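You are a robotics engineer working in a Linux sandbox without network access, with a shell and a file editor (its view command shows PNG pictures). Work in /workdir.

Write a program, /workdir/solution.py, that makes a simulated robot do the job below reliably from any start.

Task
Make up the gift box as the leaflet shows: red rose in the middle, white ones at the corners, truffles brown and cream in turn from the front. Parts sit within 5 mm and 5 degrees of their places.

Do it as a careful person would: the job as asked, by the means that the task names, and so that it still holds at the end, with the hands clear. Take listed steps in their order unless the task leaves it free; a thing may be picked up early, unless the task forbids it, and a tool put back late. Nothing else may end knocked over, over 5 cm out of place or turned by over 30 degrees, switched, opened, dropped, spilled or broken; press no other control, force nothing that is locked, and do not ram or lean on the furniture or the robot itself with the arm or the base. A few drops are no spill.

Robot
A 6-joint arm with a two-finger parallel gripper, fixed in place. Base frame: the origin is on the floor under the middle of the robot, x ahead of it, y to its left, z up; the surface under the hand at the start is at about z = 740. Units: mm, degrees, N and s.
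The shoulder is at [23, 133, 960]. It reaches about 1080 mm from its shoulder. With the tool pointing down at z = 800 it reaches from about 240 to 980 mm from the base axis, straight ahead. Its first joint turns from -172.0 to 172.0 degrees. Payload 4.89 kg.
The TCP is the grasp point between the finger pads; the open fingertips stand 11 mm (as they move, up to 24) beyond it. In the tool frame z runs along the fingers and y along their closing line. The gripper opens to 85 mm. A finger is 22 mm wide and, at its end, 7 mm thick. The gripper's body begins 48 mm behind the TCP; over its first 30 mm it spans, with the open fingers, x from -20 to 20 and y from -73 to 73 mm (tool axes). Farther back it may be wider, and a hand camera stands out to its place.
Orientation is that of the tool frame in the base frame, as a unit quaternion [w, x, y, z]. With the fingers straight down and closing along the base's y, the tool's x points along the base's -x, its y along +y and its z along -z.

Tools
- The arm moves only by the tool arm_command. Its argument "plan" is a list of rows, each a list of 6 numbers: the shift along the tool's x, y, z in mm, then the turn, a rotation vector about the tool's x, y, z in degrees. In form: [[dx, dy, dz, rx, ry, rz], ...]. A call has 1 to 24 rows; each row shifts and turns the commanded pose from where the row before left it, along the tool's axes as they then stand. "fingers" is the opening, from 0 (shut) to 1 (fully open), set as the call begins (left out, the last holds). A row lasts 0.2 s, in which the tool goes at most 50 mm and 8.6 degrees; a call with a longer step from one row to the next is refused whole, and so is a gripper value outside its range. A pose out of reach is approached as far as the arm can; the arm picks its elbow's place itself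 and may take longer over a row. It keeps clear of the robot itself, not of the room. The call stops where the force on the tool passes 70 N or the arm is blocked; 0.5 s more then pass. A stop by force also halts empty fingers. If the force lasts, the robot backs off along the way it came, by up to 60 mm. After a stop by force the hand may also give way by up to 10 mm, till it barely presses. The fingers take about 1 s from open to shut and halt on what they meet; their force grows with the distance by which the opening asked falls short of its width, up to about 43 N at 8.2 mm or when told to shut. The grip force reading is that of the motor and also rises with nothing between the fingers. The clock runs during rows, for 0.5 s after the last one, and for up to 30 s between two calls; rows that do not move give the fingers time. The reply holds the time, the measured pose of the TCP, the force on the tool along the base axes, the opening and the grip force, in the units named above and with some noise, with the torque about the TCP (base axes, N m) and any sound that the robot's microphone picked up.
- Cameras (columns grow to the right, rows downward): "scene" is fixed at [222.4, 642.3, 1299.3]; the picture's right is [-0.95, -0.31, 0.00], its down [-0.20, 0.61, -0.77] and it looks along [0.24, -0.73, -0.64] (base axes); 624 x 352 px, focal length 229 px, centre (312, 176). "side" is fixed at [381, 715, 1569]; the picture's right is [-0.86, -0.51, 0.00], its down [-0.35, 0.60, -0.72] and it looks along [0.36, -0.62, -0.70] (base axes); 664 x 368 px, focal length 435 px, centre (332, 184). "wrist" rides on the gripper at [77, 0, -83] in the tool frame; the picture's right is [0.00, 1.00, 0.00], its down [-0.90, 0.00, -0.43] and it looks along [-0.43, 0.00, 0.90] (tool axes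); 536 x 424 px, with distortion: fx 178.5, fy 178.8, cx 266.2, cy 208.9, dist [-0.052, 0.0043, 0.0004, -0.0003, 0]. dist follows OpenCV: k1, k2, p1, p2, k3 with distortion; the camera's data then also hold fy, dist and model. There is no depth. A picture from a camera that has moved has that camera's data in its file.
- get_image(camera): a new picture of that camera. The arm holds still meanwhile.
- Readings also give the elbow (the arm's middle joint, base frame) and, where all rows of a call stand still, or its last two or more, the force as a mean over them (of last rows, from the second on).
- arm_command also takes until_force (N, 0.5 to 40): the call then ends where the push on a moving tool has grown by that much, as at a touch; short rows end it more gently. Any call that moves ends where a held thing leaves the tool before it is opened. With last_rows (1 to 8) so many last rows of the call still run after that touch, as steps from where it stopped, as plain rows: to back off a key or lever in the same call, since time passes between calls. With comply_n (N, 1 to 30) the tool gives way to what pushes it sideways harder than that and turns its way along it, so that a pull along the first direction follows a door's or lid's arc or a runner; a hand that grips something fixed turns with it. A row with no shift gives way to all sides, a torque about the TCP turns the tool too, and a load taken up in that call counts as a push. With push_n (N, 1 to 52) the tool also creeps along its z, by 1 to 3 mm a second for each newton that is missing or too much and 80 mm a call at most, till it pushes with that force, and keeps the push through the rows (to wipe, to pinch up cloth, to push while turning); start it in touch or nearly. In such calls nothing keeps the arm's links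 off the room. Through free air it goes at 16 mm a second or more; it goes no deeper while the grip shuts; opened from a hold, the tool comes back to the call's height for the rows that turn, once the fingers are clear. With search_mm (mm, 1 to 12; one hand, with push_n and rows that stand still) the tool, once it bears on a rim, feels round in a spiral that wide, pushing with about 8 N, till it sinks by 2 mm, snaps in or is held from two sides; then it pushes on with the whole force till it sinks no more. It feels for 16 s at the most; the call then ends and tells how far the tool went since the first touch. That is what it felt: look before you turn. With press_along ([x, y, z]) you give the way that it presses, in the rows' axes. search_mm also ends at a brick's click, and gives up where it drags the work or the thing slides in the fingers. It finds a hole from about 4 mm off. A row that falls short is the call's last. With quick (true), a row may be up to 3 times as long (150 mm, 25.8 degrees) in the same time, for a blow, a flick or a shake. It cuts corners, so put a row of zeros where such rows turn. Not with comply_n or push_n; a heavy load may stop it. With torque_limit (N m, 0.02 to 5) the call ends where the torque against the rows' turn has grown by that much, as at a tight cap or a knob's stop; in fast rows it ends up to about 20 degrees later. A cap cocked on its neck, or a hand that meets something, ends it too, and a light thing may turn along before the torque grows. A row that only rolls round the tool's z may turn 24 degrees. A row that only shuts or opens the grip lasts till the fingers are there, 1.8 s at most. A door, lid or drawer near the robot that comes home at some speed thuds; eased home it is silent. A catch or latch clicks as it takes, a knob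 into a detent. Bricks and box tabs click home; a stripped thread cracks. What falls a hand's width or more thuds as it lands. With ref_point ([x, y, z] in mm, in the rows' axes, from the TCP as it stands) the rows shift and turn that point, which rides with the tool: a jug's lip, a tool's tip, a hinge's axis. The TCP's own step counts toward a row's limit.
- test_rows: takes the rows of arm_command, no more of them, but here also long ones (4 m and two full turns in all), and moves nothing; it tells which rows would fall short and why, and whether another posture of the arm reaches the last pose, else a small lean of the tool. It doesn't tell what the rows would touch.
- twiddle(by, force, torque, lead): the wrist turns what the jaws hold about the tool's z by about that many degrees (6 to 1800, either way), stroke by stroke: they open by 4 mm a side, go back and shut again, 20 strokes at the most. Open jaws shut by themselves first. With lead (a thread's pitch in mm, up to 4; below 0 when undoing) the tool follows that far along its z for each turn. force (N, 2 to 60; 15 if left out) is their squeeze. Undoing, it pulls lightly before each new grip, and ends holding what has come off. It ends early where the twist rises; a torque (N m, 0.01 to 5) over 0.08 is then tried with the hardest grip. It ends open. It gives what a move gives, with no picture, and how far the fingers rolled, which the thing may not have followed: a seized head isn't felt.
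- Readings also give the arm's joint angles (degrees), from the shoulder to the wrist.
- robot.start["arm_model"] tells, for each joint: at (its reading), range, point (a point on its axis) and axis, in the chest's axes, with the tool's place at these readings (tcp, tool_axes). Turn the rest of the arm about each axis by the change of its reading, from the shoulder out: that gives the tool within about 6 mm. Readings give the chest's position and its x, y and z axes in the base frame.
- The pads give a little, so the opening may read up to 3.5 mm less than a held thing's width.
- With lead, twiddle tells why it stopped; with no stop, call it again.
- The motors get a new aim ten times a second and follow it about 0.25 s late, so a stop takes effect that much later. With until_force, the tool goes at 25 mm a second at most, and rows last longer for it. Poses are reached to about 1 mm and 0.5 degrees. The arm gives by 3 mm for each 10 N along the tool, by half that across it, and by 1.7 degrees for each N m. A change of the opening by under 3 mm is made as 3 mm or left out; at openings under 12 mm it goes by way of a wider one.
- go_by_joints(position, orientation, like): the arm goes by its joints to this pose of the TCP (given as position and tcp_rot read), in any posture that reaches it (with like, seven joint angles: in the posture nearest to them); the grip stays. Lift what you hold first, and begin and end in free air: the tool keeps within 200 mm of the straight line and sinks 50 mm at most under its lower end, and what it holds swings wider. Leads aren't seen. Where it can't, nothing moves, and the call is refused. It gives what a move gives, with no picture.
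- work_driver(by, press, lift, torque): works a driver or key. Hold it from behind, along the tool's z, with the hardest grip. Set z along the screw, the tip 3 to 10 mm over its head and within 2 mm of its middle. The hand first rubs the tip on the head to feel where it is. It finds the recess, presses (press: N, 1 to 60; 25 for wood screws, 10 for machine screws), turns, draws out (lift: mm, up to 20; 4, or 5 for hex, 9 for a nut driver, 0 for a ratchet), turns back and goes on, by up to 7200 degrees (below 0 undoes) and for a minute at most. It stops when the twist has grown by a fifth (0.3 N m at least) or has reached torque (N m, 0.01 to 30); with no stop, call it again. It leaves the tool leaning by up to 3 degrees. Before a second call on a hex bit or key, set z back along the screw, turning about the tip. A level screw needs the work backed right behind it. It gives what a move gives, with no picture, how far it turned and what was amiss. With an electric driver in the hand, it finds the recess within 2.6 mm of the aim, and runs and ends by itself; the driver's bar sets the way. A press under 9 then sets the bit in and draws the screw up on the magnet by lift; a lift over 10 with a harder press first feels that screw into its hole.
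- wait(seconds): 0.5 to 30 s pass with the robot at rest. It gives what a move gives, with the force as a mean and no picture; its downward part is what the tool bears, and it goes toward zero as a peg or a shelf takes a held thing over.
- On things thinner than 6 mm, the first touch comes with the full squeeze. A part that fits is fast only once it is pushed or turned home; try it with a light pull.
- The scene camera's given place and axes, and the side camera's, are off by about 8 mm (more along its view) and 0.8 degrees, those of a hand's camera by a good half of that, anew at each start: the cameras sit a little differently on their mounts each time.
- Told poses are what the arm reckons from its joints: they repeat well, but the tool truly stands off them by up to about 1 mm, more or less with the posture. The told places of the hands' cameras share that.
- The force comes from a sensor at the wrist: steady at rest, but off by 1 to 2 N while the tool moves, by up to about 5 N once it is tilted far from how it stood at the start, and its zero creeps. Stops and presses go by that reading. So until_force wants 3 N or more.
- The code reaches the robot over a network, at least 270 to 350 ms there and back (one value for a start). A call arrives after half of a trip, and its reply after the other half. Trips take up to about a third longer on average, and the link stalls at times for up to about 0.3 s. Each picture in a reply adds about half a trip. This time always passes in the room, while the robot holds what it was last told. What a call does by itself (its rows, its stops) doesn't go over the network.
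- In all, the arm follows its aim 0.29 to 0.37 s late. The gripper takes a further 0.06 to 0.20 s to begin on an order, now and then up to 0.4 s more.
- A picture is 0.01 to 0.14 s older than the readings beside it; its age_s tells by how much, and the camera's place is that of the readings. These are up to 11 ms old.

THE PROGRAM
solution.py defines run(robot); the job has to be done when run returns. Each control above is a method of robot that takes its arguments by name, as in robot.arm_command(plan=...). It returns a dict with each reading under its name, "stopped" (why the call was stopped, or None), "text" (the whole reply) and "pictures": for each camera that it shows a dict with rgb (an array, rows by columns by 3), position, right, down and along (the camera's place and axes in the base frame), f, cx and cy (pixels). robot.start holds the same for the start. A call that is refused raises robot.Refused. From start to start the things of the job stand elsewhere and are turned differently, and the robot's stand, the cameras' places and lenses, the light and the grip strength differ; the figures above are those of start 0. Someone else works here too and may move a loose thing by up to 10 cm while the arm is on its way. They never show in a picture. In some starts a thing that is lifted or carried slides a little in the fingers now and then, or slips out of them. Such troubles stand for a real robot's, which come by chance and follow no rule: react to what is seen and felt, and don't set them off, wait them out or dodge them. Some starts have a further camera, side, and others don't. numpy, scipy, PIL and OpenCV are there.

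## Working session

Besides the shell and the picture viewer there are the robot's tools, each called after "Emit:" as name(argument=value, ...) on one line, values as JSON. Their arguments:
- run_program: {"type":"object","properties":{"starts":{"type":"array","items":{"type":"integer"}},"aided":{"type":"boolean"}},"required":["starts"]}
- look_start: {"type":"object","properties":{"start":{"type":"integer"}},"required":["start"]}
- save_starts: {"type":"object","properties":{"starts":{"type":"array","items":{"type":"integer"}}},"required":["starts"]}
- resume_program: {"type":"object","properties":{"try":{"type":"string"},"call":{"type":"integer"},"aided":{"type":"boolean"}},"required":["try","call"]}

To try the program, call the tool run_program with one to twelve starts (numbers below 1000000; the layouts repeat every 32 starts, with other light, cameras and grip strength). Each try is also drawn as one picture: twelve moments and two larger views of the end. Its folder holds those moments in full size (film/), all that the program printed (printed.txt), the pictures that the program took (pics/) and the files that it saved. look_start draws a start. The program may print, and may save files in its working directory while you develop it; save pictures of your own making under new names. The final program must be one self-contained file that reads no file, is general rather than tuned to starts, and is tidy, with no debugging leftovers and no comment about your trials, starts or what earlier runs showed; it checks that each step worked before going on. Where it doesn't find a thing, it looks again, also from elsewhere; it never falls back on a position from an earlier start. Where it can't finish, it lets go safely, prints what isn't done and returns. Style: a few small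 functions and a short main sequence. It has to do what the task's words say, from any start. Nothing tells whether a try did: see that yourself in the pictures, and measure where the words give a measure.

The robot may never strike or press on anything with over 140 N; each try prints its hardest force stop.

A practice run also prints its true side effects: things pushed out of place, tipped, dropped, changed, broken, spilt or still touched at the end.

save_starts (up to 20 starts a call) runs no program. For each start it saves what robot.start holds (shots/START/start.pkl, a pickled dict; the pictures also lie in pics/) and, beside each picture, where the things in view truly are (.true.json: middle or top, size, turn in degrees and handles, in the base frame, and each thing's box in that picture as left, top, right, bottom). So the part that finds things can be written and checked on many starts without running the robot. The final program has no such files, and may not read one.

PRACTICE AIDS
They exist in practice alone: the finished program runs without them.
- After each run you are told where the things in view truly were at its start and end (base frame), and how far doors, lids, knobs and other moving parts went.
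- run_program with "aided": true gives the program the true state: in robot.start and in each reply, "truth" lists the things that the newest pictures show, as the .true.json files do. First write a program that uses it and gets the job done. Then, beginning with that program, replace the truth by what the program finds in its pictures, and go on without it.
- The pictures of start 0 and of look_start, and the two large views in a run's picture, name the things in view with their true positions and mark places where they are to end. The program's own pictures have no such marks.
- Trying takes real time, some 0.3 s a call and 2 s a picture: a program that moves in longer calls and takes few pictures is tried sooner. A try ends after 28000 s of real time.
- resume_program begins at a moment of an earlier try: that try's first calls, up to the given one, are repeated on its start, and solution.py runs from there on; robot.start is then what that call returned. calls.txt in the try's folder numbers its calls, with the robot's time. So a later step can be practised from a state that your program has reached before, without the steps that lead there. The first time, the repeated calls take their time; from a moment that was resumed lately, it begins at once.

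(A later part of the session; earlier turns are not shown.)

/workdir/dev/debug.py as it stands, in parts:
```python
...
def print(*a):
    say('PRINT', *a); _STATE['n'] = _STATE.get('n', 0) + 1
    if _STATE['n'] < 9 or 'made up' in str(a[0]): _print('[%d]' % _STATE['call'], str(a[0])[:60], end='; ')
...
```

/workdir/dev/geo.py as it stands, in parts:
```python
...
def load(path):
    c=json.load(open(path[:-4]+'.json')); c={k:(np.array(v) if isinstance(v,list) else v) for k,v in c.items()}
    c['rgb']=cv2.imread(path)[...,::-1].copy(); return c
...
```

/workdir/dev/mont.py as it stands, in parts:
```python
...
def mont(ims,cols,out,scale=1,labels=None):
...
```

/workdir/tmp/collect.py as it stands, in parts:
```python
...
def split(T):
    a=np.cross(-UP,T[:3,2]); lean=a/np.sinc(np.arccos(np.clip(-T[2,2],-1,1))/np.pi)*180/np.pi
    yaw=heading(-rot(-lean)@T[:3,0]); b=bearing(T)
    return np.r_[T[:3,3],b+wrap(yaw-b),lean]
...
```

Emit:
run_program(starts=[371,372,373,374,375,376,377,378,379,380,396], aided=false)

```text
start 371: the program ran to its end; ended at 1508 s after 696 calls; force stops 0; side effects: none; picture: runs/096_start371/film.png
truly, at the start (base frame, mm): wooden gift box middle [754.0, 36.0, 770.0], turned -95.0 degrees; plywood divider middle [598.0, -47.0, 771.0], turned -11.0 degrees; plastic liner middle [647.0, -233.0, 758.0], turned -90.0 degrees; foam bar middle [873.0, -207.0, 762.0], turned -9.0 degrees; foam bar middle [871.0, -317.0, 762.0], turned 8.0 degrees; foam bar middle [811.0, -481.0, 762.0], turned 27.0 degrees; short rose middle [786.0, 401.0, 795.0], turned -93.0 degrees; short rose middle [862.0, 399.0, 795.0], turned -53.0 degrees; short rose middle [702.0, 255.0, 795.0], turned -13.0 degrees; short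 rose middle [776.0, 252.0, 795.0], turned 27.0 degrees; short rose middle [854.0, 245.0, 795.0], turned 67.0 degrees; short rose middle [707.0, 406.0, 795.0], turned 107.0 degrees; short rose middle [855.0, 322.0, 795.0], turned 147.0 degrees; short rose middle [705.0, 329.0, 795.0], turned -173.0 degrees; short rose middle [781.0, 325.0, 795.0], turned -133.0 degrees; truffle insert middle [633.0, -464.0, 765.0], turned -27.0 degrees
truly, at the end (base frame, mm): wooden gift box middle [754.0, 36.0, 770.0], turned -95.0 degrees; plywood divider middle [747.0, -20.0, 773.0], turned 85.0 degrees; plastic liner middle [757.0, 75.0, 766.0], turned -95.0 degrees; foam bar middle [701.0, 78.0, 774.0], turned -95.0 degrees; foam bar middle [812.0, 70.0, 774.0], turned 85.0 degrees; foam bar middle [756.0, 74.0, 774.0], turned 85.0 degrees; short rose middle [707.0, 135.0, 801.0], turned -36.0 degrees; short rose middle [700.0, 77.0, 801.0], turned -47.0 degrees; short rose middle [818.0, 125.0, 801.0], turned -33.0 degrees; short rose middle [750.0, 19.0, 801.0], turned -39.0 degrees; short rose middle [756.0, 73.0, 801.0], turned 135.0 degrees; short rose middle [763.0, 128.0, 801.0], turned 136.0 degrees; short rose middle [695.0, 22.0, 801.0], turned 144.0 degrees; short rose middle [812.0, 68.0, 801.0], turned 135.0 degrees; short rose middle [807.0, 13.0, 801.0], turned 143.0 degrees; truffle insert middle [746.0, -60.0, 773.0], turned -95.0 degrees
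liner: the box is not where it was
liner: the liner is no longer there
liner: the box is not where it was
liner: the box is not where it was
liner: the box is not where it was
liner: the box is not where it was
The gift box is made up.

start 372: the program ran to its end; ended at 1099 s after 519 calls; force stops 0; side effects: none; picture: runs/096_start372/film.png
truly, at the start (base frame, mm): wooden gift box middle [819.0, 4.0, 770.0], turned -88.0 degrees; plywood divider middle [654.0, 13.0, 771.0], turned 9.0 degrees; plastic liner middle [706.0, -247.0, 758.0], turned -82.0 degrees; foam bar middle [872.0, -248.0, 762.0], turned 76.0 degrees; foam bar middle [738.0, -496.0, 762.0], turned 6.0 degrees; foam bar middle [894.0, -446.0, 762.0], turned 101.0 degrees; short rose middle [848.0, 362.0, 795.0], turned -88.0 degrees; short rose middle [924.0, 366.0, 795.0], turned -49.0 degrees; short rose middle [776.0, 210.0, 795.0], turned -9.0 degrees; short rose middle [850.0, 212.0, 795.0], turned 31.0 degrees; short rose middle [929.0, 211.0, 795.0], turned 71.0 degrees; short rose middle [769.0, 360.0, 795.0], turned 111.0 degrees; short rose middle [923.0, 289.0, 795.0], turned 151.0 degrees; short rose middle [773.0, 284.0, 795.0], turned -169.0 degrees; short rose middle [849.0, 286.0, 795.0], turned -128.0 degrees; truffle insert middle [676.0, -414.0, 765.0], turned -91.0 degrees
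truly, at the end (base frame, mm): wooden gift box middle [819.0, 4.0, 770.0], turned -88.0 degrees; plywood divider middle [821.0, -52.0, 773.0], turned 92.0 degrees; plastic liner middle [818.0, 42.0, 766.0], turned -88.0 degrees; foam bar middle [871.0, 44.0, 774.0], turned 92.0 degrees; foam bar middle [761.0, 39.0, 774.0], turned 92.0 degrees; foam bar middle [816.0, 40.0, 774.0], turned 92.0 degrees; short rose middle [759.0, 96.0, 801.0], turned -28.0 degrees; short rose middle [759.0, 38.0, 801.0], turned -47.0 degrees; short rose middle [868.0, 101.0, 801.0], turned -25.0 degrees; short rose middle [816.0, -15.0, 801.0], turned -35.0 degrees; short rose middle [818.0, 40.0, 801.0], turned 142.0 degrees; short rose middle [814.0, 95.0, 801.0], turned 142.0 degrees; short rose middle [762.0, -17.0, 801.0], turned 148.0 degrees; short rose middle [872.0, 42.0, 801.0], turned 141.0 degrees; short rose middle [872.0, -13.0, 801.0], turned 151.0 degrees; truffle insert middle [824.0, -91.0, 773.0], turned -88.0 degrees
The gift box is made up.

start 373: the program ran to its end; ended at 1030 s after 505 calls; force stops 0; side effects: none; picture: runs/096_start373/film.png
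truly, at the start (base frame, mm): wooden gift box middle [639.0, -303.0, 770.0], turned -135.0 degrees; plywood divider middle [523.0, -212.0, 771.0], turned -48.0 degrees; plastic liner middle [393.0, -416.0, 758.0], turned -136.0 degrees; foam bar middle [558.0, -513.0, 762.0], turned -45.0 degrees; foam bar middle [536.0, -728.0, 762.0], turned -154.0 degrees; foam bar middle [328.0, -666.0, 762.0], turned 142.0 degrees; short rose middle [929.0, -74.0, 795.0], turned -142.0 degrees; short rose middle [977.0, -133.0, 795.0], turned -102.0 degrees; short rose middle [764.0, -107.0, 795.0], turned -62.0 degrees; short rose middle [810.0, -165.0, 795.0], turned -22.0 degrees; short rose middle [856.0, -229.0, 795.0], turned 18.0 degrees; short rose middle [880.0, -12.0, 795.0], turned 58.0 degrees; short rose middle [915.0, -179.0, 795.0], turned 98.0 degrees; short rose middle [821.0, -61.0, 795.0], turned 138.0 degrees; short rose middle [868.0, -121.0, 795.0], turned 178.0 degrees; truffle insert middle [287.0, -501.0, 765.0], turned -133.0 degrees
truly, at the end (base frame, mm): wooden gift box middle [640.0, -303.0, 770.0], turned -135.0 degrees; plywood divider middle [600.0, -342.0, 773.0], turned -135.0 degrees; plastic liner middle [667.0, -275.0, 766.0], turned -135.0 degrees; foam bar middle [705.0, -315.0, 774.0], turned -136.0 degrees; foam bar middle [666.0, -276.0, 774.0], turned 44.0 degrees; foam bar middle [627.0, -236.0, 774.0], turned -135.0 degrees; short rose middle [586.0, -275.0, 801.0], turned 104.0 degrees; short rose middle [627.0, -235.0, 801.0], turned -84.0 degrees; short rose middle [746.0, -276.0, 801.0], turned -72.0 degrees; short rose middle [707.0, -237.0, 801.0], turned -86.0 degrees; short rose middle [666.0, -276.0, 801.0],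 turned 91.0 degrees; short rose middle [626.0, -316.0, 801.0], turned 96.0 degrees; short rose middle [666.0, -197.0, 801.0], turned 103.0 degrees; short rose middle [704.0, -316.0, 801.0], turned 94.0 degrees; short rose middle [663.0, -354.0, 801.0], turned 103.0 degrees; truffle insert middle [573.0, -370.0, 773.0], turned -135.0 degrees
The gift box is made up.

start 374: the program ran to its end; ended at 1207 s after 573 calls; force stops 0; side effects: none; picture: runs/096_start374/film.png
truly, at the start (base frame, mm): wooden gift box middle [796.0, 65.0, 770.0], turned -91.0 degrees; plywood divider middle [621.0, 83.0, 771.0], turned -35.0 degrees; plastic liner middle [650.0, -257.0, 758.0], turned -95.0 degrees; foam bar middle [850.0, -143.0, 762.0], turned 2.0 degrees; foam bar middle [863.0, -235.0, 762.0], turned 6.0 degrees; foam bar middle [943.0, -391.0, 762.0], turned -146.0 degrees; short rose middle [773.0, 412.0, 795.0], turned -83.0 degrees; short rose middle [848.0, 423.0, 795.0], turned -43.0 degrees; short rose middle [715.0, 255.0, 795.0], turned -3.0 degrees; short rose middle [788.0, 263.0, 795.0], turned 37.0 degrees; short rose middle [866.0, 270.0, 795.0], turned 77.0 degrees; short rose middle [695.0, 404.0, 795.0], turned 117.0 degrees; short rose middle [854.0, 346.0, 795.0], turned 156.0 degrees; short rose middle [705.0, 328.0, 795.0], turned -163.0 degrees; short rose middle [781.0, 336.0, 795.0], turned -123.0 degrees; truffle insert middle [720.0, -462.0, 765.0], turned -1.0 degrees
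truly, at the end (base frame, mm): wooden gift box middle [796.0, 65.0, 770.0], turned -91.0 degrees; plywood divider middle [795.0, 9.0, 773.0], turned -91.0 degrees; plastic liner middle [797.0, 103.0, 766.0], turned -91.0 degrees; foam bar middle [741.0, 104.0, 774.0], turned 88.0 degrees; foam bar middle [853.0, 102.0, 774.0], turned 89.0 degrees; foam bar middle [797.0, 104.0, 774.0], turned -91.0 degrees; short rose middle [743.0, 161.0, 801.0], turned -31.0 degrees; short rose middle [739.0, 106.0, 801.0], turned -44.0 degrees; short rose middle [855.0, 159.0, 801.0], turned -30.0 degrees; short rose middle [796.0, 47.0, 801.0], turned -43.0 degrees; short rose middle [796.0, 103.0, 801.0], turned 140.0 degrees; short rose middle [800.0, 160.0, 801.0], turned 144.0 degrees; short rose middle [739.0, 47.0, 801.0], turned 145.0 degrees; short rose middle [854.0, 100.0, 801.0], turned 140.0 degrees; short rose middle [851.0, 45.0, 801.0], turned 150.0 degrees; truffle insert middle [795.0, -30.0, 773.0], turned -91.0 degrees
card: the card does not go in
The gift box is made up.

start 375: the program ran to its end; ended at 1095 s after 531 calls; force stops 0; side effects: none; picture: runs/096_start375/film.png
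truly, at the start (base frame, mm): wooden gift box middle [797.0, 65.0, 770.0], turned -85.0 degrees; plywood divider middle [645.0, -16.0, 771.0], turned 7.0 degrees; plastic liner middle [656.0, -210.0, 758.0], turned -88.0 degrees; foam bar middle [844.0, -143.0, 762.0], turned -4.0 degrees; foam bar middle [882.0, -268.0, 762.0], turned -9.0 degrees; foam bar middle [839.0, -407.0, 762.0], turned 79.0 degrees; short rose middle [788.0, 439.0, 795.0], turned -91.0 degrees; short rose middle [864.0, 439.0, 795.0], turned -51.0 degrees; short rose middle [709.0, 290.0, 795.0], turned -11.0 degrees; short rose middle [783.0, 289.0, 795.0], turned 29.0 degrees; short rose middle [861.0, 285.0, 795.0], turned 69.0 degrees; short rose middle [709.0, 440.0, 795.0], turned 109.0 degrees; short rose middle [859.0, 362.0, 795.0], turned 149.0 degrees; short rose middle [709.0, 364.0, 795.0], turned -171.0 degrees; short rose middle [785.0, 362.0, 795.0], turned -131.0 degrees; truffle insert middle [659.0, -366.0, 765.0], turned -79.0 degrees
truly, at the end (base frame, mm): wooden gift box middle [797.0, 65.0, 770.0], turned -84.0 degrees; plywood divider middle [801.0, 9.0, 773.0], turned 96.0 degrees; plastic liner middle [793.0, 105.0, 766.0], turned -85.0 degrees; foam bar middle [738.0, 99.0, 774.0], turned 95.0 degrees; foam bar middle [849.0, 109.0, 774.0], turned 96.0 degrees; foam bar middle [793.0, 104.0, 774.0], turned 96.0 degrees; short rose middle [734.0, 155.0, 801.0], turned -24.0 degrees; short rose middle [737.0, 98.0, 801.0], turned -39.0 degrees; short rose middle [845.0, 165.0, 801.0], turned -22.0 degrees; short rose middle [796.0, 49.0, 801.0], turned -35.0 degrees; short rose middle [795.0, 104.0, 801.0], turned 143.0 degrees; short rose middle [789.0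, 158.0, 801.0], turned 146.0 degrees; short rose middle [745.0, 42.0, 801.0], turned 154.0 degrees; short rose middle [850.0, 107.0, 801.0], turned 146.0 degrees; short rose middle [855.0, 52.0, 801.0], turned 154.0 degrees; truffle insert middle [806.0, -31.0, 773.0], turned -84.0 degrees
The gift box is made up.

start 376: the program ran to its end; ended at 1213 s after 568 calls; force stops 0; side effects: none; picture: runs/096_start376/film.png
truly, at the start (base frame, mm): wooden gift box middle [342.0, -592.0, 770.0], turned -175.0 degrees; plywood divider middle [285.0, -401.0, 771.0], turned -71.0 degrees; plastic liner middle [89.0, -474.0, 758.0], turned 180.0 degrees; foam bar middle [124.0, -657.0, 762.0], turned -89.0 degrees; foam bar middle [72.0, -844.0, 762.0], turned 88.0 degrees; foam bar middle [-66.0, -729.0, 762.0], turned -131.0 degrees; short rose middle [696.0, -553.0, 795.0], turned -165.0 degrees; short rose middle [717.0, -626.0, 795.0], turned -125.0 degrees; short rose middle [532.0, -518.0, 795.0], turned -85.0 degrees; short rose middle [551.0, -589.0, 795.0], turned -45.0 degrees; short rose middle [568.0, -666.0, 795.0], turned -5.0 degrees; short rose middle [676.0, -477.0, 795.0], turned 35.0 degrees; short rose middle [642.0, -643.0, 795.0], turned 75.0 degrees; short rose middle [603.0, -498.0, 795.0], turned 115.0 degrees; short rose middle [622.0, -572.0, 795.0], turned 155.0 degrees; truffle insert middle [-131.0, -504.0, 765.0], turned -3.0 degrees
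truly, at the end (base frame, mm): wooden gift box middle [342.0, -592.0, 770.0], turned -175.0 degrees; plywood divider middle [286.0, -597.0, 773.0], turned 5.0 degrees; plastic liner middle [380.0, -589.0, 766.0], turned -175.0 degrees; foam bar middle [374.0, -534.0, 774.0], turned -175.0 degrees; foam bar middle [379.0, -590.0, 774.0], turned -175.0 degrees; foam bar middle [385.0, -645.0, 774.0], turned -175.0 degrees; short rose middle [430.0, -528.0, 801.0], turned -117.0 degrees; short rose middle [373.0, -535.0, 801.0], turned -127.0 degrees; short rose middle [440.0, -641.0, 801.0], turned -113.0 degrees; short rose middle [433.0, -583.0, 801.0], turned -126.0 degrees; short rose middle [379.0, -592.0, 801.0], turned 55.0 degrees; short rose middle [321.0, -596.0, 801.0], turned 56.0 degrees; short rose middle [317.0, -538.0, 801.0], turned 64.0 degrees; short rose middle [383.0, -646.0, 801.0], turned 54.0 degrees; short rose middle [328.0, -650.0, 801.0], turned 62.0 degrees; truffle insert middle [247.0, -601.0, 773.0], turned -175.0 degrees
The gift box is made up.

start 377: the program ran to its end; ended at 1099 s after 538 calls; force stops 0; side effects: none; picture: runs/096_start377/film.png
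truly, at the start (base frame, mm): wooden gift box middle [818.0, -7.0, 770.0], turned -100.0 degrees; plywood divider middle [641.0, -40.0, 771.0], turned 1.0 degrees; plastic liner middle [681.0, -266.0, 758.0], turned -86.0 degrees; foam bar middle [895.0, -284.0, 762.0], turned 29.0 degrees; foam bar middle [773.0, -524.0, 762.0], turned 12.0 degrees; foam bar middle [921.0, -411.0, 762.0], turned 7.0 degrees; short rose middle [852.0, 360.0, 795.0], turned -83.0 degrees; short rose middle [927.0, 372.0, 795.0], turned -43.0 degrees; short rose middle [796.0, 202.0, 795.0], turned -3.0 degrees; short rose middle [869.0, 212.0, 795.0], turned 37.0 degrees; short rose middle [947.0, 219.0, 795.0], turned 77.0 degrees; short rose middle [774.0, 350.0, 795.0], turned 117.0 degrees; short rose middle [934.0, 295.0, 795.0], turned 157.0 degrees; short rose middle [785.0, 275.0, 795.0], turned -163.0 degrees; short rose middle [861.0, 284.0, 795.0], turned -123.0 degrees; truffle insert middle [715.0, -428.0, 765.0], turned -86.0 degrees
truly, at the end (base frame, mm): wooden gift box middle [818.0, -6.0, 770.0], turned -100.0 degrees; plywood divider middle [808.0, -61.0, 773.0], turned 80.0 degrees; plastic liner middle [825.0, 33.0, 766.0], turned -100.0 degrees; foam bar middle [879.0, 24.0, 774.0], turned -100.0 degrees; foam bar middle [771.0, 43.0, 774.0], turned 80.0 degrees; foam bar middle [824.0, 33.0, 774.0], turned 80.0 degrees; short rose middle [781.0, 99.0, 801.0], turned -40.0 degrees; short rose middle [771.0, 42.0, 801.0], turned -57.0 degrees; short rose middle [890.0, 80.0, 801.0], turned -37.0 degrees; short rose middle [813.0, -21.0, 801.0], turned -47.0 degrees; short rose middle [824.0, 32.0, 801.0], turned 135.0 degrees; short rose middle [836.0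, 86.0, 801.0], turned 127.0 degrees; short rose middle [761.0, -14.0, 801.0], turned 136.0 degrees; short rose middle [880.0, 22.0, 801.0], turned 128.0 degrees; short rose middle [868.0, -31.0, 801.0], turned 138.0 degrees; truffle insert middle [801.0, -100.0, 773.0], turned -100.0 degrees
cream truffle: the grip missed the cream truffle
The gift box is made up.

start 378: the program ran to its end; ended at 1290 s after 604 calls; force stops 0; side effects: none; picture: runs/096_start378/film.png
truly, at the start (base frame, mm): wooden gift box middle [799.0, -85.0, 770.0], turned -103.0 degrees; plywood divider middle [604.0, -109.0, 771.0], turned -8.0 degrees; plastic liner middle [645.0, -346.0, 758.0], turned -95.0 degrees; foam bar middle [836.0, -292.0, 762.0], turned 4.0 degrees; foam bar middle [948.0, -382.0, 762.0], turned 11.0 degrees; foam bar middle [883.0, -542.0, 762.0], turned 180.0 degrees; short rose middle [824.0, 287.0, 795.0], turned -100.0 degrees; short rose middle [899.0, 275.0, 795.0], turned -60.0 degrees; short rose middle [723.0, 153.0, 795.0], turned -20.0 degrees; short rose middle [796.0, 140.0, 795.0], turned 20.0 degrees; short rose middle [873.0, 123.0, 795.0], turned 60.0 degrees; short rose middle [746.0, 301.0, 795.0], turned 100.0 degrees; short rose middle [883.0, 200.0, 795.0], turned 140.0 degrees; short rose middle [735.0, 225.0, 795.0], turned 180.0 degrees; short rose middle [809.0, 212.0, 795.0], turned -140.0 degrees; truffle insert middle [662.0, -583.0, 765.0], turned 170.0 degrees
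truly, at the end (base frame, mm): wooden gift box middle [799.0, -85.0, 770.0], turned -103.0 degrees; plywood divider middle [787.0, -140.0, 773.0], turned 77.0 degrees; plastic liner middle [808.0, -47.0, 766.0], turned -103.0 degrees; foam bar middle [752.0, -36.0, 774.0], turned 77.0 degrees; foam bar middle [806.0, -48.0, 774.0], turned -103.0 degrees; foam bar middle [862.0, -61.0, 774.0], turned -103.0 degrees; short rose middle [766.0, 19.0, 801.0], turned -46.0 degrees; short rose middle [750.0, -35.0, 801.0], turned -53.0 degrees; short rose middle [875.0, -6.0, 801.0], turned -39.0 degrees; short rose middle [791.0, -101.0, 801.0], turned -55.0 degrees; short rose middle [808.0, -49.0, 801.0], turned 128.0 degrees; short rose middle [821.0, 7.0, 801.0], turned 127.0 degrees; short rose middle [739.0, -91.0, 801.0], turned 134.0 degrees; short rose middle [864.0, -63.0, 801.0], turned 126.0 degrees; short rose middle [849.0, -117.0, 801.0], turned 133.0 degrees; truffle insert middle [777.0, -178.0, 773.0], turned -104.0 degrees
The gift box is made up.

start 379: the program ran to its end; ended at 1131 s after 547 calls; force stops 0; side effects: none; picture: runs/096_start379/film.png
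truly, at the start (base frame, mm): wooden gift box middle [608.0, -381.0, 770.0], turned -136.0 degrees; plywood divider middle [531.0, -251.0, 771.0], turned -33.0 degrees; plastic liner middle [320.0, -497.0, 758.0], turned -70.0 degrees; foam bar middle [536.0, -586.0, 762.0], turned -50.0 degrees; foam bar middle [500.0, -726.0, 762.0], turned 114.0 degrees; foam bar middle [357.0, -790.0, 762.0], turned 100.0 degrees; short rose middle [867.0, -107.0, 795.0], turned -121.0 degrees; short rose middle [933.0, -144.0, 795.0], turned -81.0 degrees; short rose middle [725.0, -196.0, 795.0], turned -41.0 degrees; short rose middle [788.0, -234.0, 795.0], turned -1.0 degrees; short rose middle [854.0, -277.0, 795.0], turned 39.0 degrees; short rose middle [800.0, -66.0, 795.0], turned 79.0 degrees; short rose middle [891.0, -209.0, 795.0], turned 119.0 degrees; short rose middle [762.0, -132.0, 795.0], turned 159.0 degrees; short rose middle [827.0, -172.0, 795.0], turned -161.0 degrees; truffle insert middle [126.0, -669.0, 765.0], turned 79.0 degrees
truly, at the end (base frame, mm): wooden gift box middle [608.0, -381.0, 770.0], turned -136.0 degrees; plywood divider middle [569.0, -419.0, 773.0], turned 44.0 degrees; plastic liner middle [636.0, -354.0, 766.0], turned 44.0 degrees; foam bar middle [597.0, -314.0, 774.0], turned -136.0 degrees; foam bar middle [636.0, -354.0, 774.0], turned 44.0 degrees; foam bar middle [675.0, -395.0, 774.0], turned 44.0 degrees; short rose middle [638.0, -276.0, 801.0], turned -76.0 degrees; short rose middle [596.0, -311.0, 801.0], turned -87.0 degrees; short rose middle [716.0, -355.0, 801.0], turned -74.0 degrees; short rose middle [595.0, -391.0, 801.0], turned -85.0 degrees; short rose middle [635.0, -354.0, 801.0], turned 93.0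 degrees; short rose middle [676.0, -317.0, 801.0], turned 95.0 degrees; short rose middle [557.0, -354.0, 801.0], turned 105.0 degrees; short rose middle [674.0, -395.0, 801.0], turned 93.0 degrees; short rose middle [634.0, -434.0, 801.0], turned 103.0 degrees; truffle insert middle [541.0, -447.0, 773.0], turned -136.0 degrees
insert: the part slipped out of the fingers
The gift box is made up.

start 380: the program ran to its end; ended at 1453 s after 868 calls; force stops 0; side effects: none; picture: runs/096_start380/film.png
truly, at the start (base frame, mm): wooden gift box middle [838.0, -34.0, 770.0], turned -93.0 degrees; plywood divider middle [658.0, -47.0, 771.0], turned -12.0 degrees; plastic liner middle [700.0, -327.0, 758.0], turned 180.0 degrees; foam bar middle [926.0, -244.0, 762.0], turned 13.0 degrees; foam bar middle [919.0, -338.0, 762.0], turned 3.0 degrees; foam bar middle [965.0, -426.0, 762.0], turned -4.0 degrees; short rose middle [850.0, 319.0, 795.0], turned -91.0 degrees; short rose middle [926.0, 320.0, 795.0], turned -51.0 degrees; short rose middle [772.0, 170.0, 795.0], turned -11.0 degrees; short rose middle [846.0, 169.0, 795.0], turned 29.0 degrees; short rose middle [924.0, 165.0, 795.0], turned 69.0 degrees; short rose middle [771.0, 320.0, 795.0], turned 109.0 degrees; short rose middle [922.0, 242.0, 795.0], turned 149.0 degrees; short rose middle [772.0, 244.0, 795.0], turned -171.0 degrees; short rose middle [848.0, 243.0, 795.0], turned -131.0 degrees; truffle insert middle [773.0, -573.0, 765.0], turned 79.0 degrees
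truly, at the end (base frame, mm): wooden gift box middle [899.0, -19.0, 770.0], turned -87.0 degrees; plywood divider middle [902.0, -75.0, 773.0], turned -87.0 degrees; plastic liner middle [897.0, 19.0, 766.0], turned -87.0 degrees; foam bar middle [841.0, 15.0, 774.0], turned 93.0 degrees; foam bar middle [954.0, 23.0, 774.0], turned 94.0 degrees; foam bar middle [896.0, 19.0, 774.0], turned 93.0 degrees; short rose middle [850.0, 319.0, 795.0], turned -91.0 degrees; short rose middle [926.0, 320.0, 795.0], turned -51.0 degrees; short rose middle [772.0, 170.0, 795.0], turned -11.0 degrees; short rose middle [846.0, 169.0, 795.0], turned 29.0 degrees; short rose middle [924.0, 165.0, 795.0], turned 69.0 degrees; short rose middle [771.0, 320.0, 795.0], turned 109.0 degrees; short rose middle [922.0, 242.0, 795.0], turned 149.0 degrees; short rose middle [772.0, 244.0, 795.0], turned -171.0 degrees; short rose middle [848.0, 243.0, 795.0], turned -131.0 degrees; truffle insert middle [906.0, -114.0, 773.0], turned -87.0 degrees
card: the card does not go in
card: the card does not go in
card: the card does not go in
card: the card does not go in
card: the card does not go in
card: the card does not go in
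card: the card does not go in
card: the card does not go in
card: the card does not go in
card: the card does not go in
card: the card does not go in
card: the card does not go in
Stopped, because the card could not be put in its place. Not done: card, red rose, white rose, white rose, white rose, white rose, pink rose, pink rose, pink rose, pink rose

start 396: the program ran to its end; ended at 1082 s after 485 calls; force stops 0; side effects: none; picture: runs/096_start396/film.png
truly, at the start (base frame, mm): wooden gift box middle [720.0, -11.0, 770.0], turned -93.0 degrees; plywood divider middle [542.0, 91.0, 771.0], turned -2.0 degrees; plastic liner middle [578.0, -288.0, 758.0], turned -93.0 degrees; foam bar middle [809.0, -218.0, 762.0], turned -3.0 degrees; foam bar middle [794.0, -303.0, 762.0], turned -8.0 degrees; foam bar middle [780.0, -467.0, 762.0], turned -97.0 degrees; short rose middle [734.0, 352.0, 795.0], turned -92.0 degrees; short rose middle [810.0, 351.0, 795.0], turned -52.0 degrees; short rose middle [653.0, 205.0, 795.0], turned -12.0 degrees; short rose middle [727.0, 203.0, 795.0], turned 28.0 degrees; short rose middle [805.0, 197.0, 795.0], turned 68.0 degrees; short rose middle [656.0, 356.0, 795.0], turned 108.0 degrees; short rose middle [805.0, 274.0, 795.0], turned 148.0 degrees; short rose middle [654.0, 279.0, 795.0], turned -172.0 degrees; short rose middle [730.0, 276.0, 795.0], turned -132.0 degrees; truffle insert middle [623.0, -474.0, 765.0], turned 55.0 degrees
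truly, at the end (base frame, mm): wooden gift box middle [720.0, -11.0, 770.0], turned -93.0 degrees; plywood divider middle [717.0, -67.0, 773.0], turned -93.0 degrees; plastic liner middle [721.0, 28.0, 766.0], turned -93.0 degrees; foam bar middle [664.0, 30.0, 774.0], turned -93.0 degrees; foam bar middle [776.0, 25.0, 774.0], turned 87.0 degrees; foam bar middle [719.0, 27.0, 774.0], turned -93.0 degrees; short rose middle [668.0, 86.0, 801.0], turned -36.0 degrees; short rose middle [665.0, 29.0, 801.0], turned -44.0 degrees; short rose middle [780.0, 81.0, 801.0], turned -29.0 degrees; short rose middle [717.0, -29.0, 801.0], turned -43.0 degrees; short rose middle [721.0, 27.0, 801.0], turned 133.0 degrees; short rose middle [723.0, 83.0, 801.0], turned 137.0 degrees; short rose middle [662.0, -27.0, 801.0], turned 146.0 degrees; short rose middle [777.0, 23.0, 801.0], turned 136.0 degrees; short rose middle [774.0, -32.0, 801.0], turned 147.0 degrees; truffle insert middle [714.0, -106.0, 773.0], turned -93.0 degrees
The gift box is made up.
```

View /workdir/runs/096_start380/film.png

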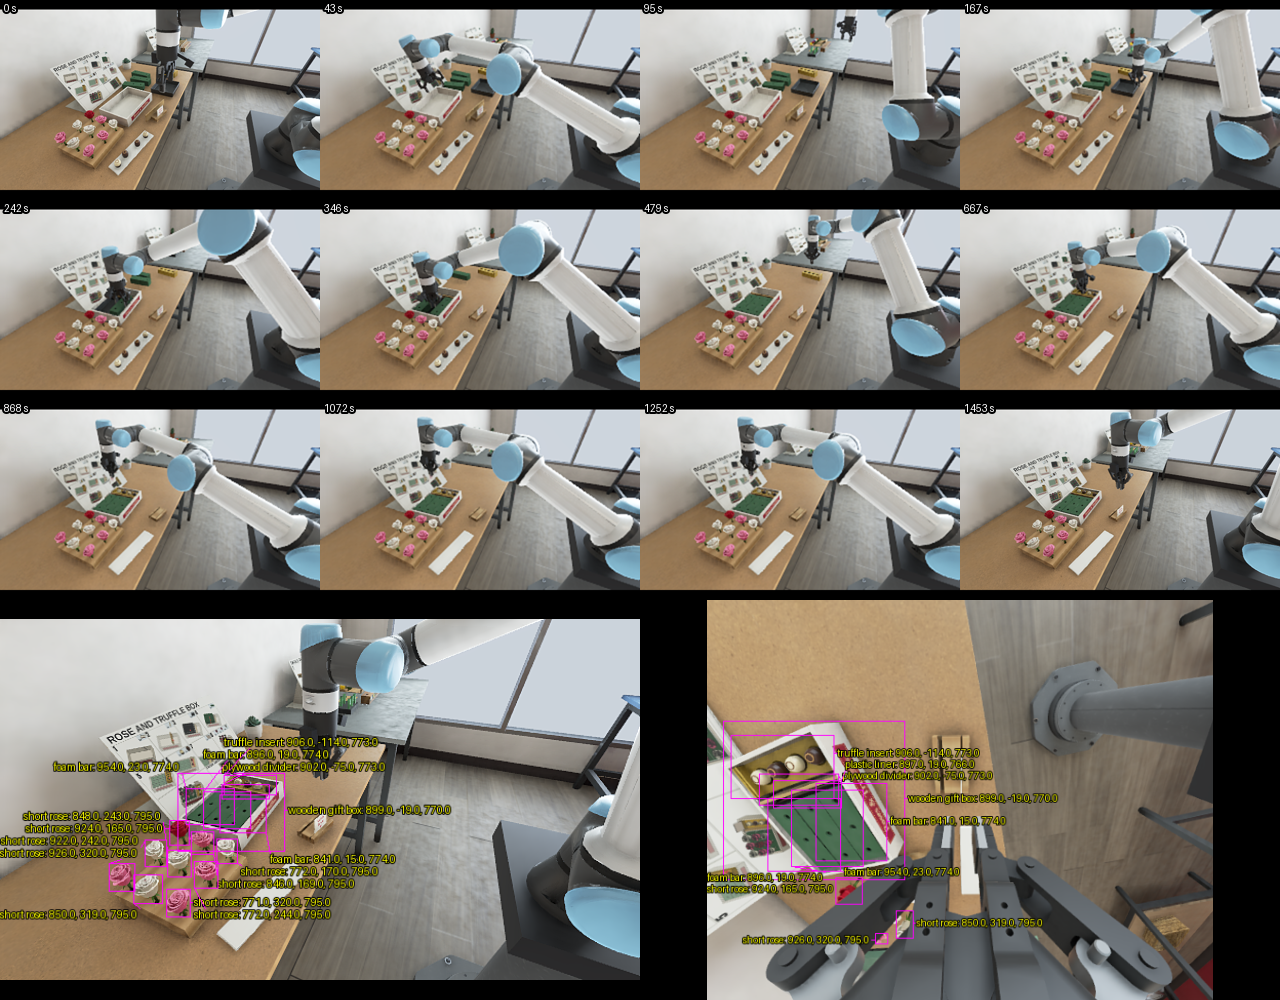

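```bash
cd /workdir && python3 - <<'P'
import glob,json
d='runs/096_start380'
F=sorted(glob.glob(d+'/pics/*_wrist.json'),key=lambda f:int(f.split('/')[-1].split('_')[0]))
calls=[l.split()[:2] for l in open(d+'/calls.txt') if 'get_image' in l]
for f,c in list(zip(F[-len(calls):],calls))[:72]:
    print(c[0],f.split('/')[-1][:3],[round(x) for x in json.load(open(f))['position']],end='; ')
P
```

```text
2 002 [700, 70, 1168]; 4 005 [839, -48, 1040]; 7 009 [836, -9, 1039]; 9 012 [860, 3, 945]; 11 014 [701, -26, 1168]; 13 017 [903, -32, 1039]; 16 021 [896, 6, 1039]; 18 024 [877, 24, 945]; 20 026 [879, -67, 970]; 22 029 [877, 33, 968]; 24 031 [876, -54, 944]; 26 034 [719, 350, 1130]; 28 037 [793, 110, 1130]; 30 040 [787, -140, 1130]; 32 043 [707, -377, 1130]; 34 046 [555, -575, 1131]; 36 049 [673, -33, 988]; 40 054 [642, -120, 922]; 49 066 [827, -77, 971]; 56 074 [870, -73, 997]; 58 077 [685, -326, 991]; 61 080 [618, -248, 910]; 70 091 [827, -66, 964]; 78 101 [875, 19, 983]; 80 103 [847, -226, 990]; 84 108 [1002, -225, 916]; 93 118 [838, 96, 968]; 99 125 [841, 34, 995]; 101 127 [869, -295, 990]; 110 138 [929, -352, 990]; 112 140 [876, -331, 989]; 116 145 [945, -315, 916]; 125 155 [950, 102, 968]; 133 163 [949, 42, 995]; 135 166 [897, 39, 995]; 147 179 [897, 39, 995]; 149 181 [846, -343, 990]; 158 191 [918, -416, 990]; 160 193 [919, -414, 989]; 168 202 [920, -414, 989]; 170 204 [874, -391, 989]; 174 209 [942, -382, 916]; 183 219 [892, 98, 972]; 192 228 [898, 38, 994]; 194 230 [729, -513, 988]; 203 240 [780, -590, 989]; 205 243 [725, -545, 989]; 209 247 [742, -454, 915]; 218 257 [902, -189, 972]; 226 265 [907, -128, 986]; 228 268 [647, 166, 988]; 231 271 [572, 201, 908]; 239 279 [764, -120, 978]; 249 290 [824, -116, 999]; 251 292 [615, 126, 990]; 254 295 [560, 144, 908]; 260 302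 [805, -117, 979]; 268 310 [863, -115, 1000]; 270 312 [640, 241, 988]; 272 315 [650, 250, 989]; 275 318 [593, 269, 908]; 281 324 [843, -114, 978]; 291 335 [867, -108, 999]; 293 337 [653, 299, 989]; 296 340 [598, 315, 908]; 305 349 [878, -114, 977]; 312 357 [870, -102, 998]; 314 359 [610, -40, 989]; 317 362 [607, -112, 938]; 324 370 [977, -180, 1007]; 329 375 [977, -181, 1007]; 334 380 [976, -181, 1008]; 
```

```bash
cd /workdir && cat > tmp/pl.py <<'P'
import glob,json,sys
def pics(d):
    F=sorted(glob.glob(d+'/pics/*_wrist.json'),key=lambda f:int(f.split('/')[-1].split('_')[0]))
    calls=[int(l.split()[0]) for l in open(d+'/calls.txt') if 'get_image' in l]
    return dict(zip(calls,F[-len(calls):]))
if __name__=='__main__':
    for c,f in pics(glob.glob(f'runs/{sys.argv[1]}*')[0]).items():
        if int(sys.argv[2])<=c<=int(sys.argv[3]): print(c,[round(x,1) if len(sys.argv)>4 else round(x) for x in json.load(open(f))['position']],end='; ')
    print()
P
python3 tmp/pl.py 096_start371 45 100; python3 tmp/pl.py 096_start374 255 380 1; grep -c find_box runs/0[3-9]*/log.txt | grep -v ":[01]$"; grep -l "keeps moving" runs/*/log.txt runs/*/printed.txt; grep -c "box is not where" runs/*/log.txt runs/*/printed.txt | grep -v ":0"
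```

```text
48 [733, -22, 997]; 50 [628, -233, 990]; 53 [572, -151, 910]; 59 [688, 160, 964]; 61 [688, 162, 1075]; 69 [732, 35, 1059]; 71 [560, -133, 1037]; 73 [671, -369, 1037]; 75 [613, -221, 1038]; 77 [514, -257, 1038]; 79 [752, -147, 1037]; 81 [639, -218, 990]; 83 [641, -218, 989]; 86 [572, -152, 909]; 88 [630, -235, 989]; 90 [657, -280, 989]; 93 [598, -197, 910]; 100 [687, 161, 964]; 
255 [830.2, -30.1, 999.5]; 257 [580.8, 104.1, 987.8]; 260 [550.5, 40.9, 937.0]; 269 [873.7, -108.0, 1005.8]; 278 [874.9, -108.3, 1006.3]; 284 [874.2, -108.3, 1006.4]; 293 [875.8, -108.3, 1006.3]; 299 [875.5, -107.4, 1006.3]; 308 [875.4, -107.4, 1005.9]; 317 [874.7, -108.1, 1006.2]; 325 [875.1, -107.1, 1006.6]; 333 [875.9, -106.6, 1006.1]; 340 [875.0, -105.9, 1006.8]; 347 [742.5, -44.3, 1045.0]; 349 [866.6, 254.6, 989.4]; 353 [893.3, 343.8, 959.2]; 359 [744.9, 158.0, 1039.4]; 360 [744.7, 157.9, 1039.4]; 362 [741.4, 154.4, 993.6]; 372 [785.7, 117.3, 1042.0]; 374 [709.9, 265.4, 988.7]; 377 [642.6, 274.3, 958.5]; 
runs/032_start125/log.txt:2
runs/035_start134/log.txt:2
runs/035_start152/log.txt:2
runs/041_start134/log.txt:2
runs/046_start198/log.txt:2
runs/046_start205/log.txt:2
runs/053_start292/log.txt:2
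runs/058_start301/log.txt:2
runs/070_start318/log.txt:2
runs/076_start326/log.txt:2
runs/070_start318/log.txt
runs/070_start318/printed.txt
runs/015_start32/log.txt:1
runs/016_start35/log.txt:8
runs/016_start38/log.txt:1
runs/029_start94/log.txt:8
runs/015_start32/printed.txt:1
runs/016_start35/printed.txt:1
runs/016_start38/printed.txt:1
runs/029_start94/printed.txt:1
runs/091_start356/printed.txt:1
runs/096_start371/printed.txt:5
```

```bash
cd /workdir && for r in 032_start125 035_start134 035_start152 046_start198 046_start205 053_start292 058_start301 070_start318 076_start326; do echo -n "$r: "; grep "find_box\|  calibrate\|keeps moving" runs/$r/log.txt | sed 's/ -> None//; s/)\[.*/)/' | cut -c1-80 | tr '\n' ' '; echo; done; python3 - <<'P'
import sys,cv2; sys.path[:0]=['tmp','dev']
from pl import pics; from mont import mont
A=pics('runs/096_start371'); B=pics('runs/091_start356')
print({c:0 for c in A if 100<c<260}.keys())
ims=[cv2.imread(A[c][:-4]+'png') for c in (59,61,100)]
mont(ims,3,'tmp/a.png',1,[59,61,100])
P
```

```text
032_start125: [2 2s]   find_box (826.4 -23.8 740.0 y-88.9) [11 22s]   find_box (856.5 -18.3 740.0 y-87.3) [24 49s]   calibrate (857.7 -16.5 740.0 y-86.7) 
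035_start134: [2 2s]   find_box (670.1 -10.8 740.0 y-178.0) [6 9s]   find_box (710.7 -50.9 740.0 y-87.8) [19 38s]   calibrate (705.6 -51.0 740.0 y-88.0) 
035_start152: [2 2s]   find_box (337.5 -586.3 740.0 y-175.1) [11 22s]   find_box (329.4 -527.9 740.0 y-178.5) [24 49s]   calibrate (331.1 -530.2 740.0 y-178.1) 
046_start198: [2 2s]   find_box (711.3 -51.2 740.0 y-87.9) [9 20s]   find_box (699.2 -51.3 740.0 y-87.8) [22 48s]   calibrate (708.7 -51.1 740.0 y-87.9) 
046_start205: [2 3s]   find_box (691.0 -24.0 740.0 y-176.9) [6 10s]   find_box (735.7 -56.6 740.0 y-87.2) [19 39s]   calibrate (737.4 -62.8 740.0 y-86.9) 
053_start292: [2 2s]   find_box (831.3 42.9 740.0 y-93.4) [11 25s]   find_box (885.5 36.7 740.0 y-93.6) [24 56s]   calibrate (884.1 37.4 740.0 y-93.9) 
058_start301: [2 2s]   find_box 0.65 (739.4 -67.3 740.0 y-86.5) [11 24s]   find_box 0.80 (763.0 -14.2 740.0 y-85.1) [24 55s]   calibrate (760.7 -12.4 740.0 y-85.3) 
070_start318: [4 9s]   find_box 0.65 (682.8 -302.6 740.0 y-134.5) [13 32s]   find_box 0.80 (708.4 -360.5 740.0 y-131.0) [26 63s]   calibrate (708.3 -354.0 740.0 y-131.4) [365 823s] PRINT white rose: the box keeps moving 
076_start326: [2 2s]   find_box 0.65 (709.5 -49.8 740.0 y-87.4) [11 25s]   find_box 0.80 (685.6 -31.1 740.0 y-87.8) [24 56s]   calibrate (684.3 -33.0 740.0 y-88.1) 
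dict_keys([102, 110, 112, 114, 116, 118, 120, 122, 124, 127, 136, 138, 146, 148, 150, 152, 154, 156, 158, 160, 163, 169, 171, 179, 181, 183, 185, 187, 189, 191, 193, 196, 205, 207, 215, 217, 219, 221, 223, 225, 227, 229, 232, 240, 249, 251, 254])
```

View /workdir/tmp/a.png

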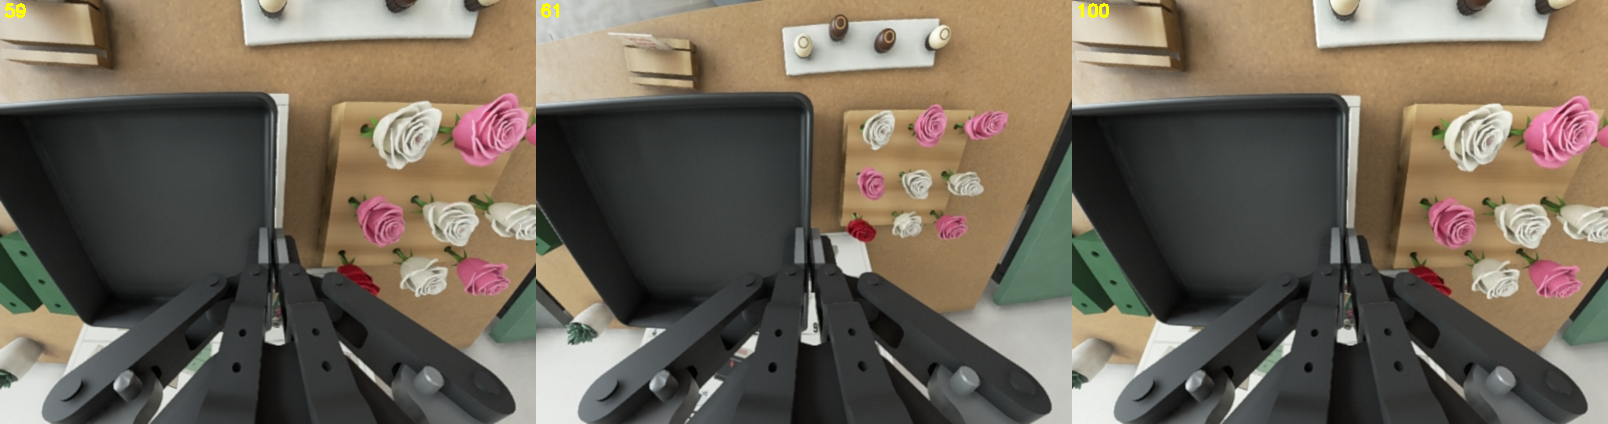

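```bash
cd /workdir && awk '$1>=258 && $1<=347 {printf "%s%s%.1f ", ($4=="get_image"?"\n":""), ($4=="get_image"?$1" img ":""), $2-t} {t=$2}' runs/096_start374/calls.txt; python3 - <<'P'
import sys,cv2; sys.path[:0]=['tmp','dev']
from pl import pics; from mont import mont
A=pics('runs/096_start374')
R=lambda c,y0,y1,x0,x1,s: cv2.resize(cv2.imread(A[c][:-4]+'png')[y0:y1,x0:x1],None,fx=s,fy=s,interpolation=cv2.INTER_CUBIC)
C=(260,269,278,299,333,340)
mont([R(c,150,260,240,292,5) for c in C],6,'tmp/a.png',1,C)
P
```

```text
1.9 3.8 
260 img 0.4 2.6 1.2 1.2 1.2 4.7 1.8 1.6 3.1 
269 img 0.4 1.5 4.8 1.3 1.2 1.2 2.8 1.5 1.2 
278 img 0.5 1.6 5.1 2.5 1.4 1.4 
284 img 0.4 1.4 4.8 1.4 1.2 1.2 2.9 1.4 1.4 
293 img 0.4 1.4 4.8 1.8 1.4 1.2 
299 img 0.4 1.5 5.2 1.3 1.2 1.2 1.9 1.4 1.2 
308 img 0.3 1.5 4.8 1.2 1.2 1.3 1.8 1.4 1.3 
317 img 0.3 1.5 5.2 1.3 1.2 1.7 1.4 1.2 
325 img 0.3 1.4 5.2 1.2 1.2 1.7 1.4 1.2 
333 img 0.5 1.4 5.0 1.4 1.8 1.4 1.2 
340 img 0.4 1.3 5.4 4.2 1.4 1.6 2.3 
347 img 0.4 
```

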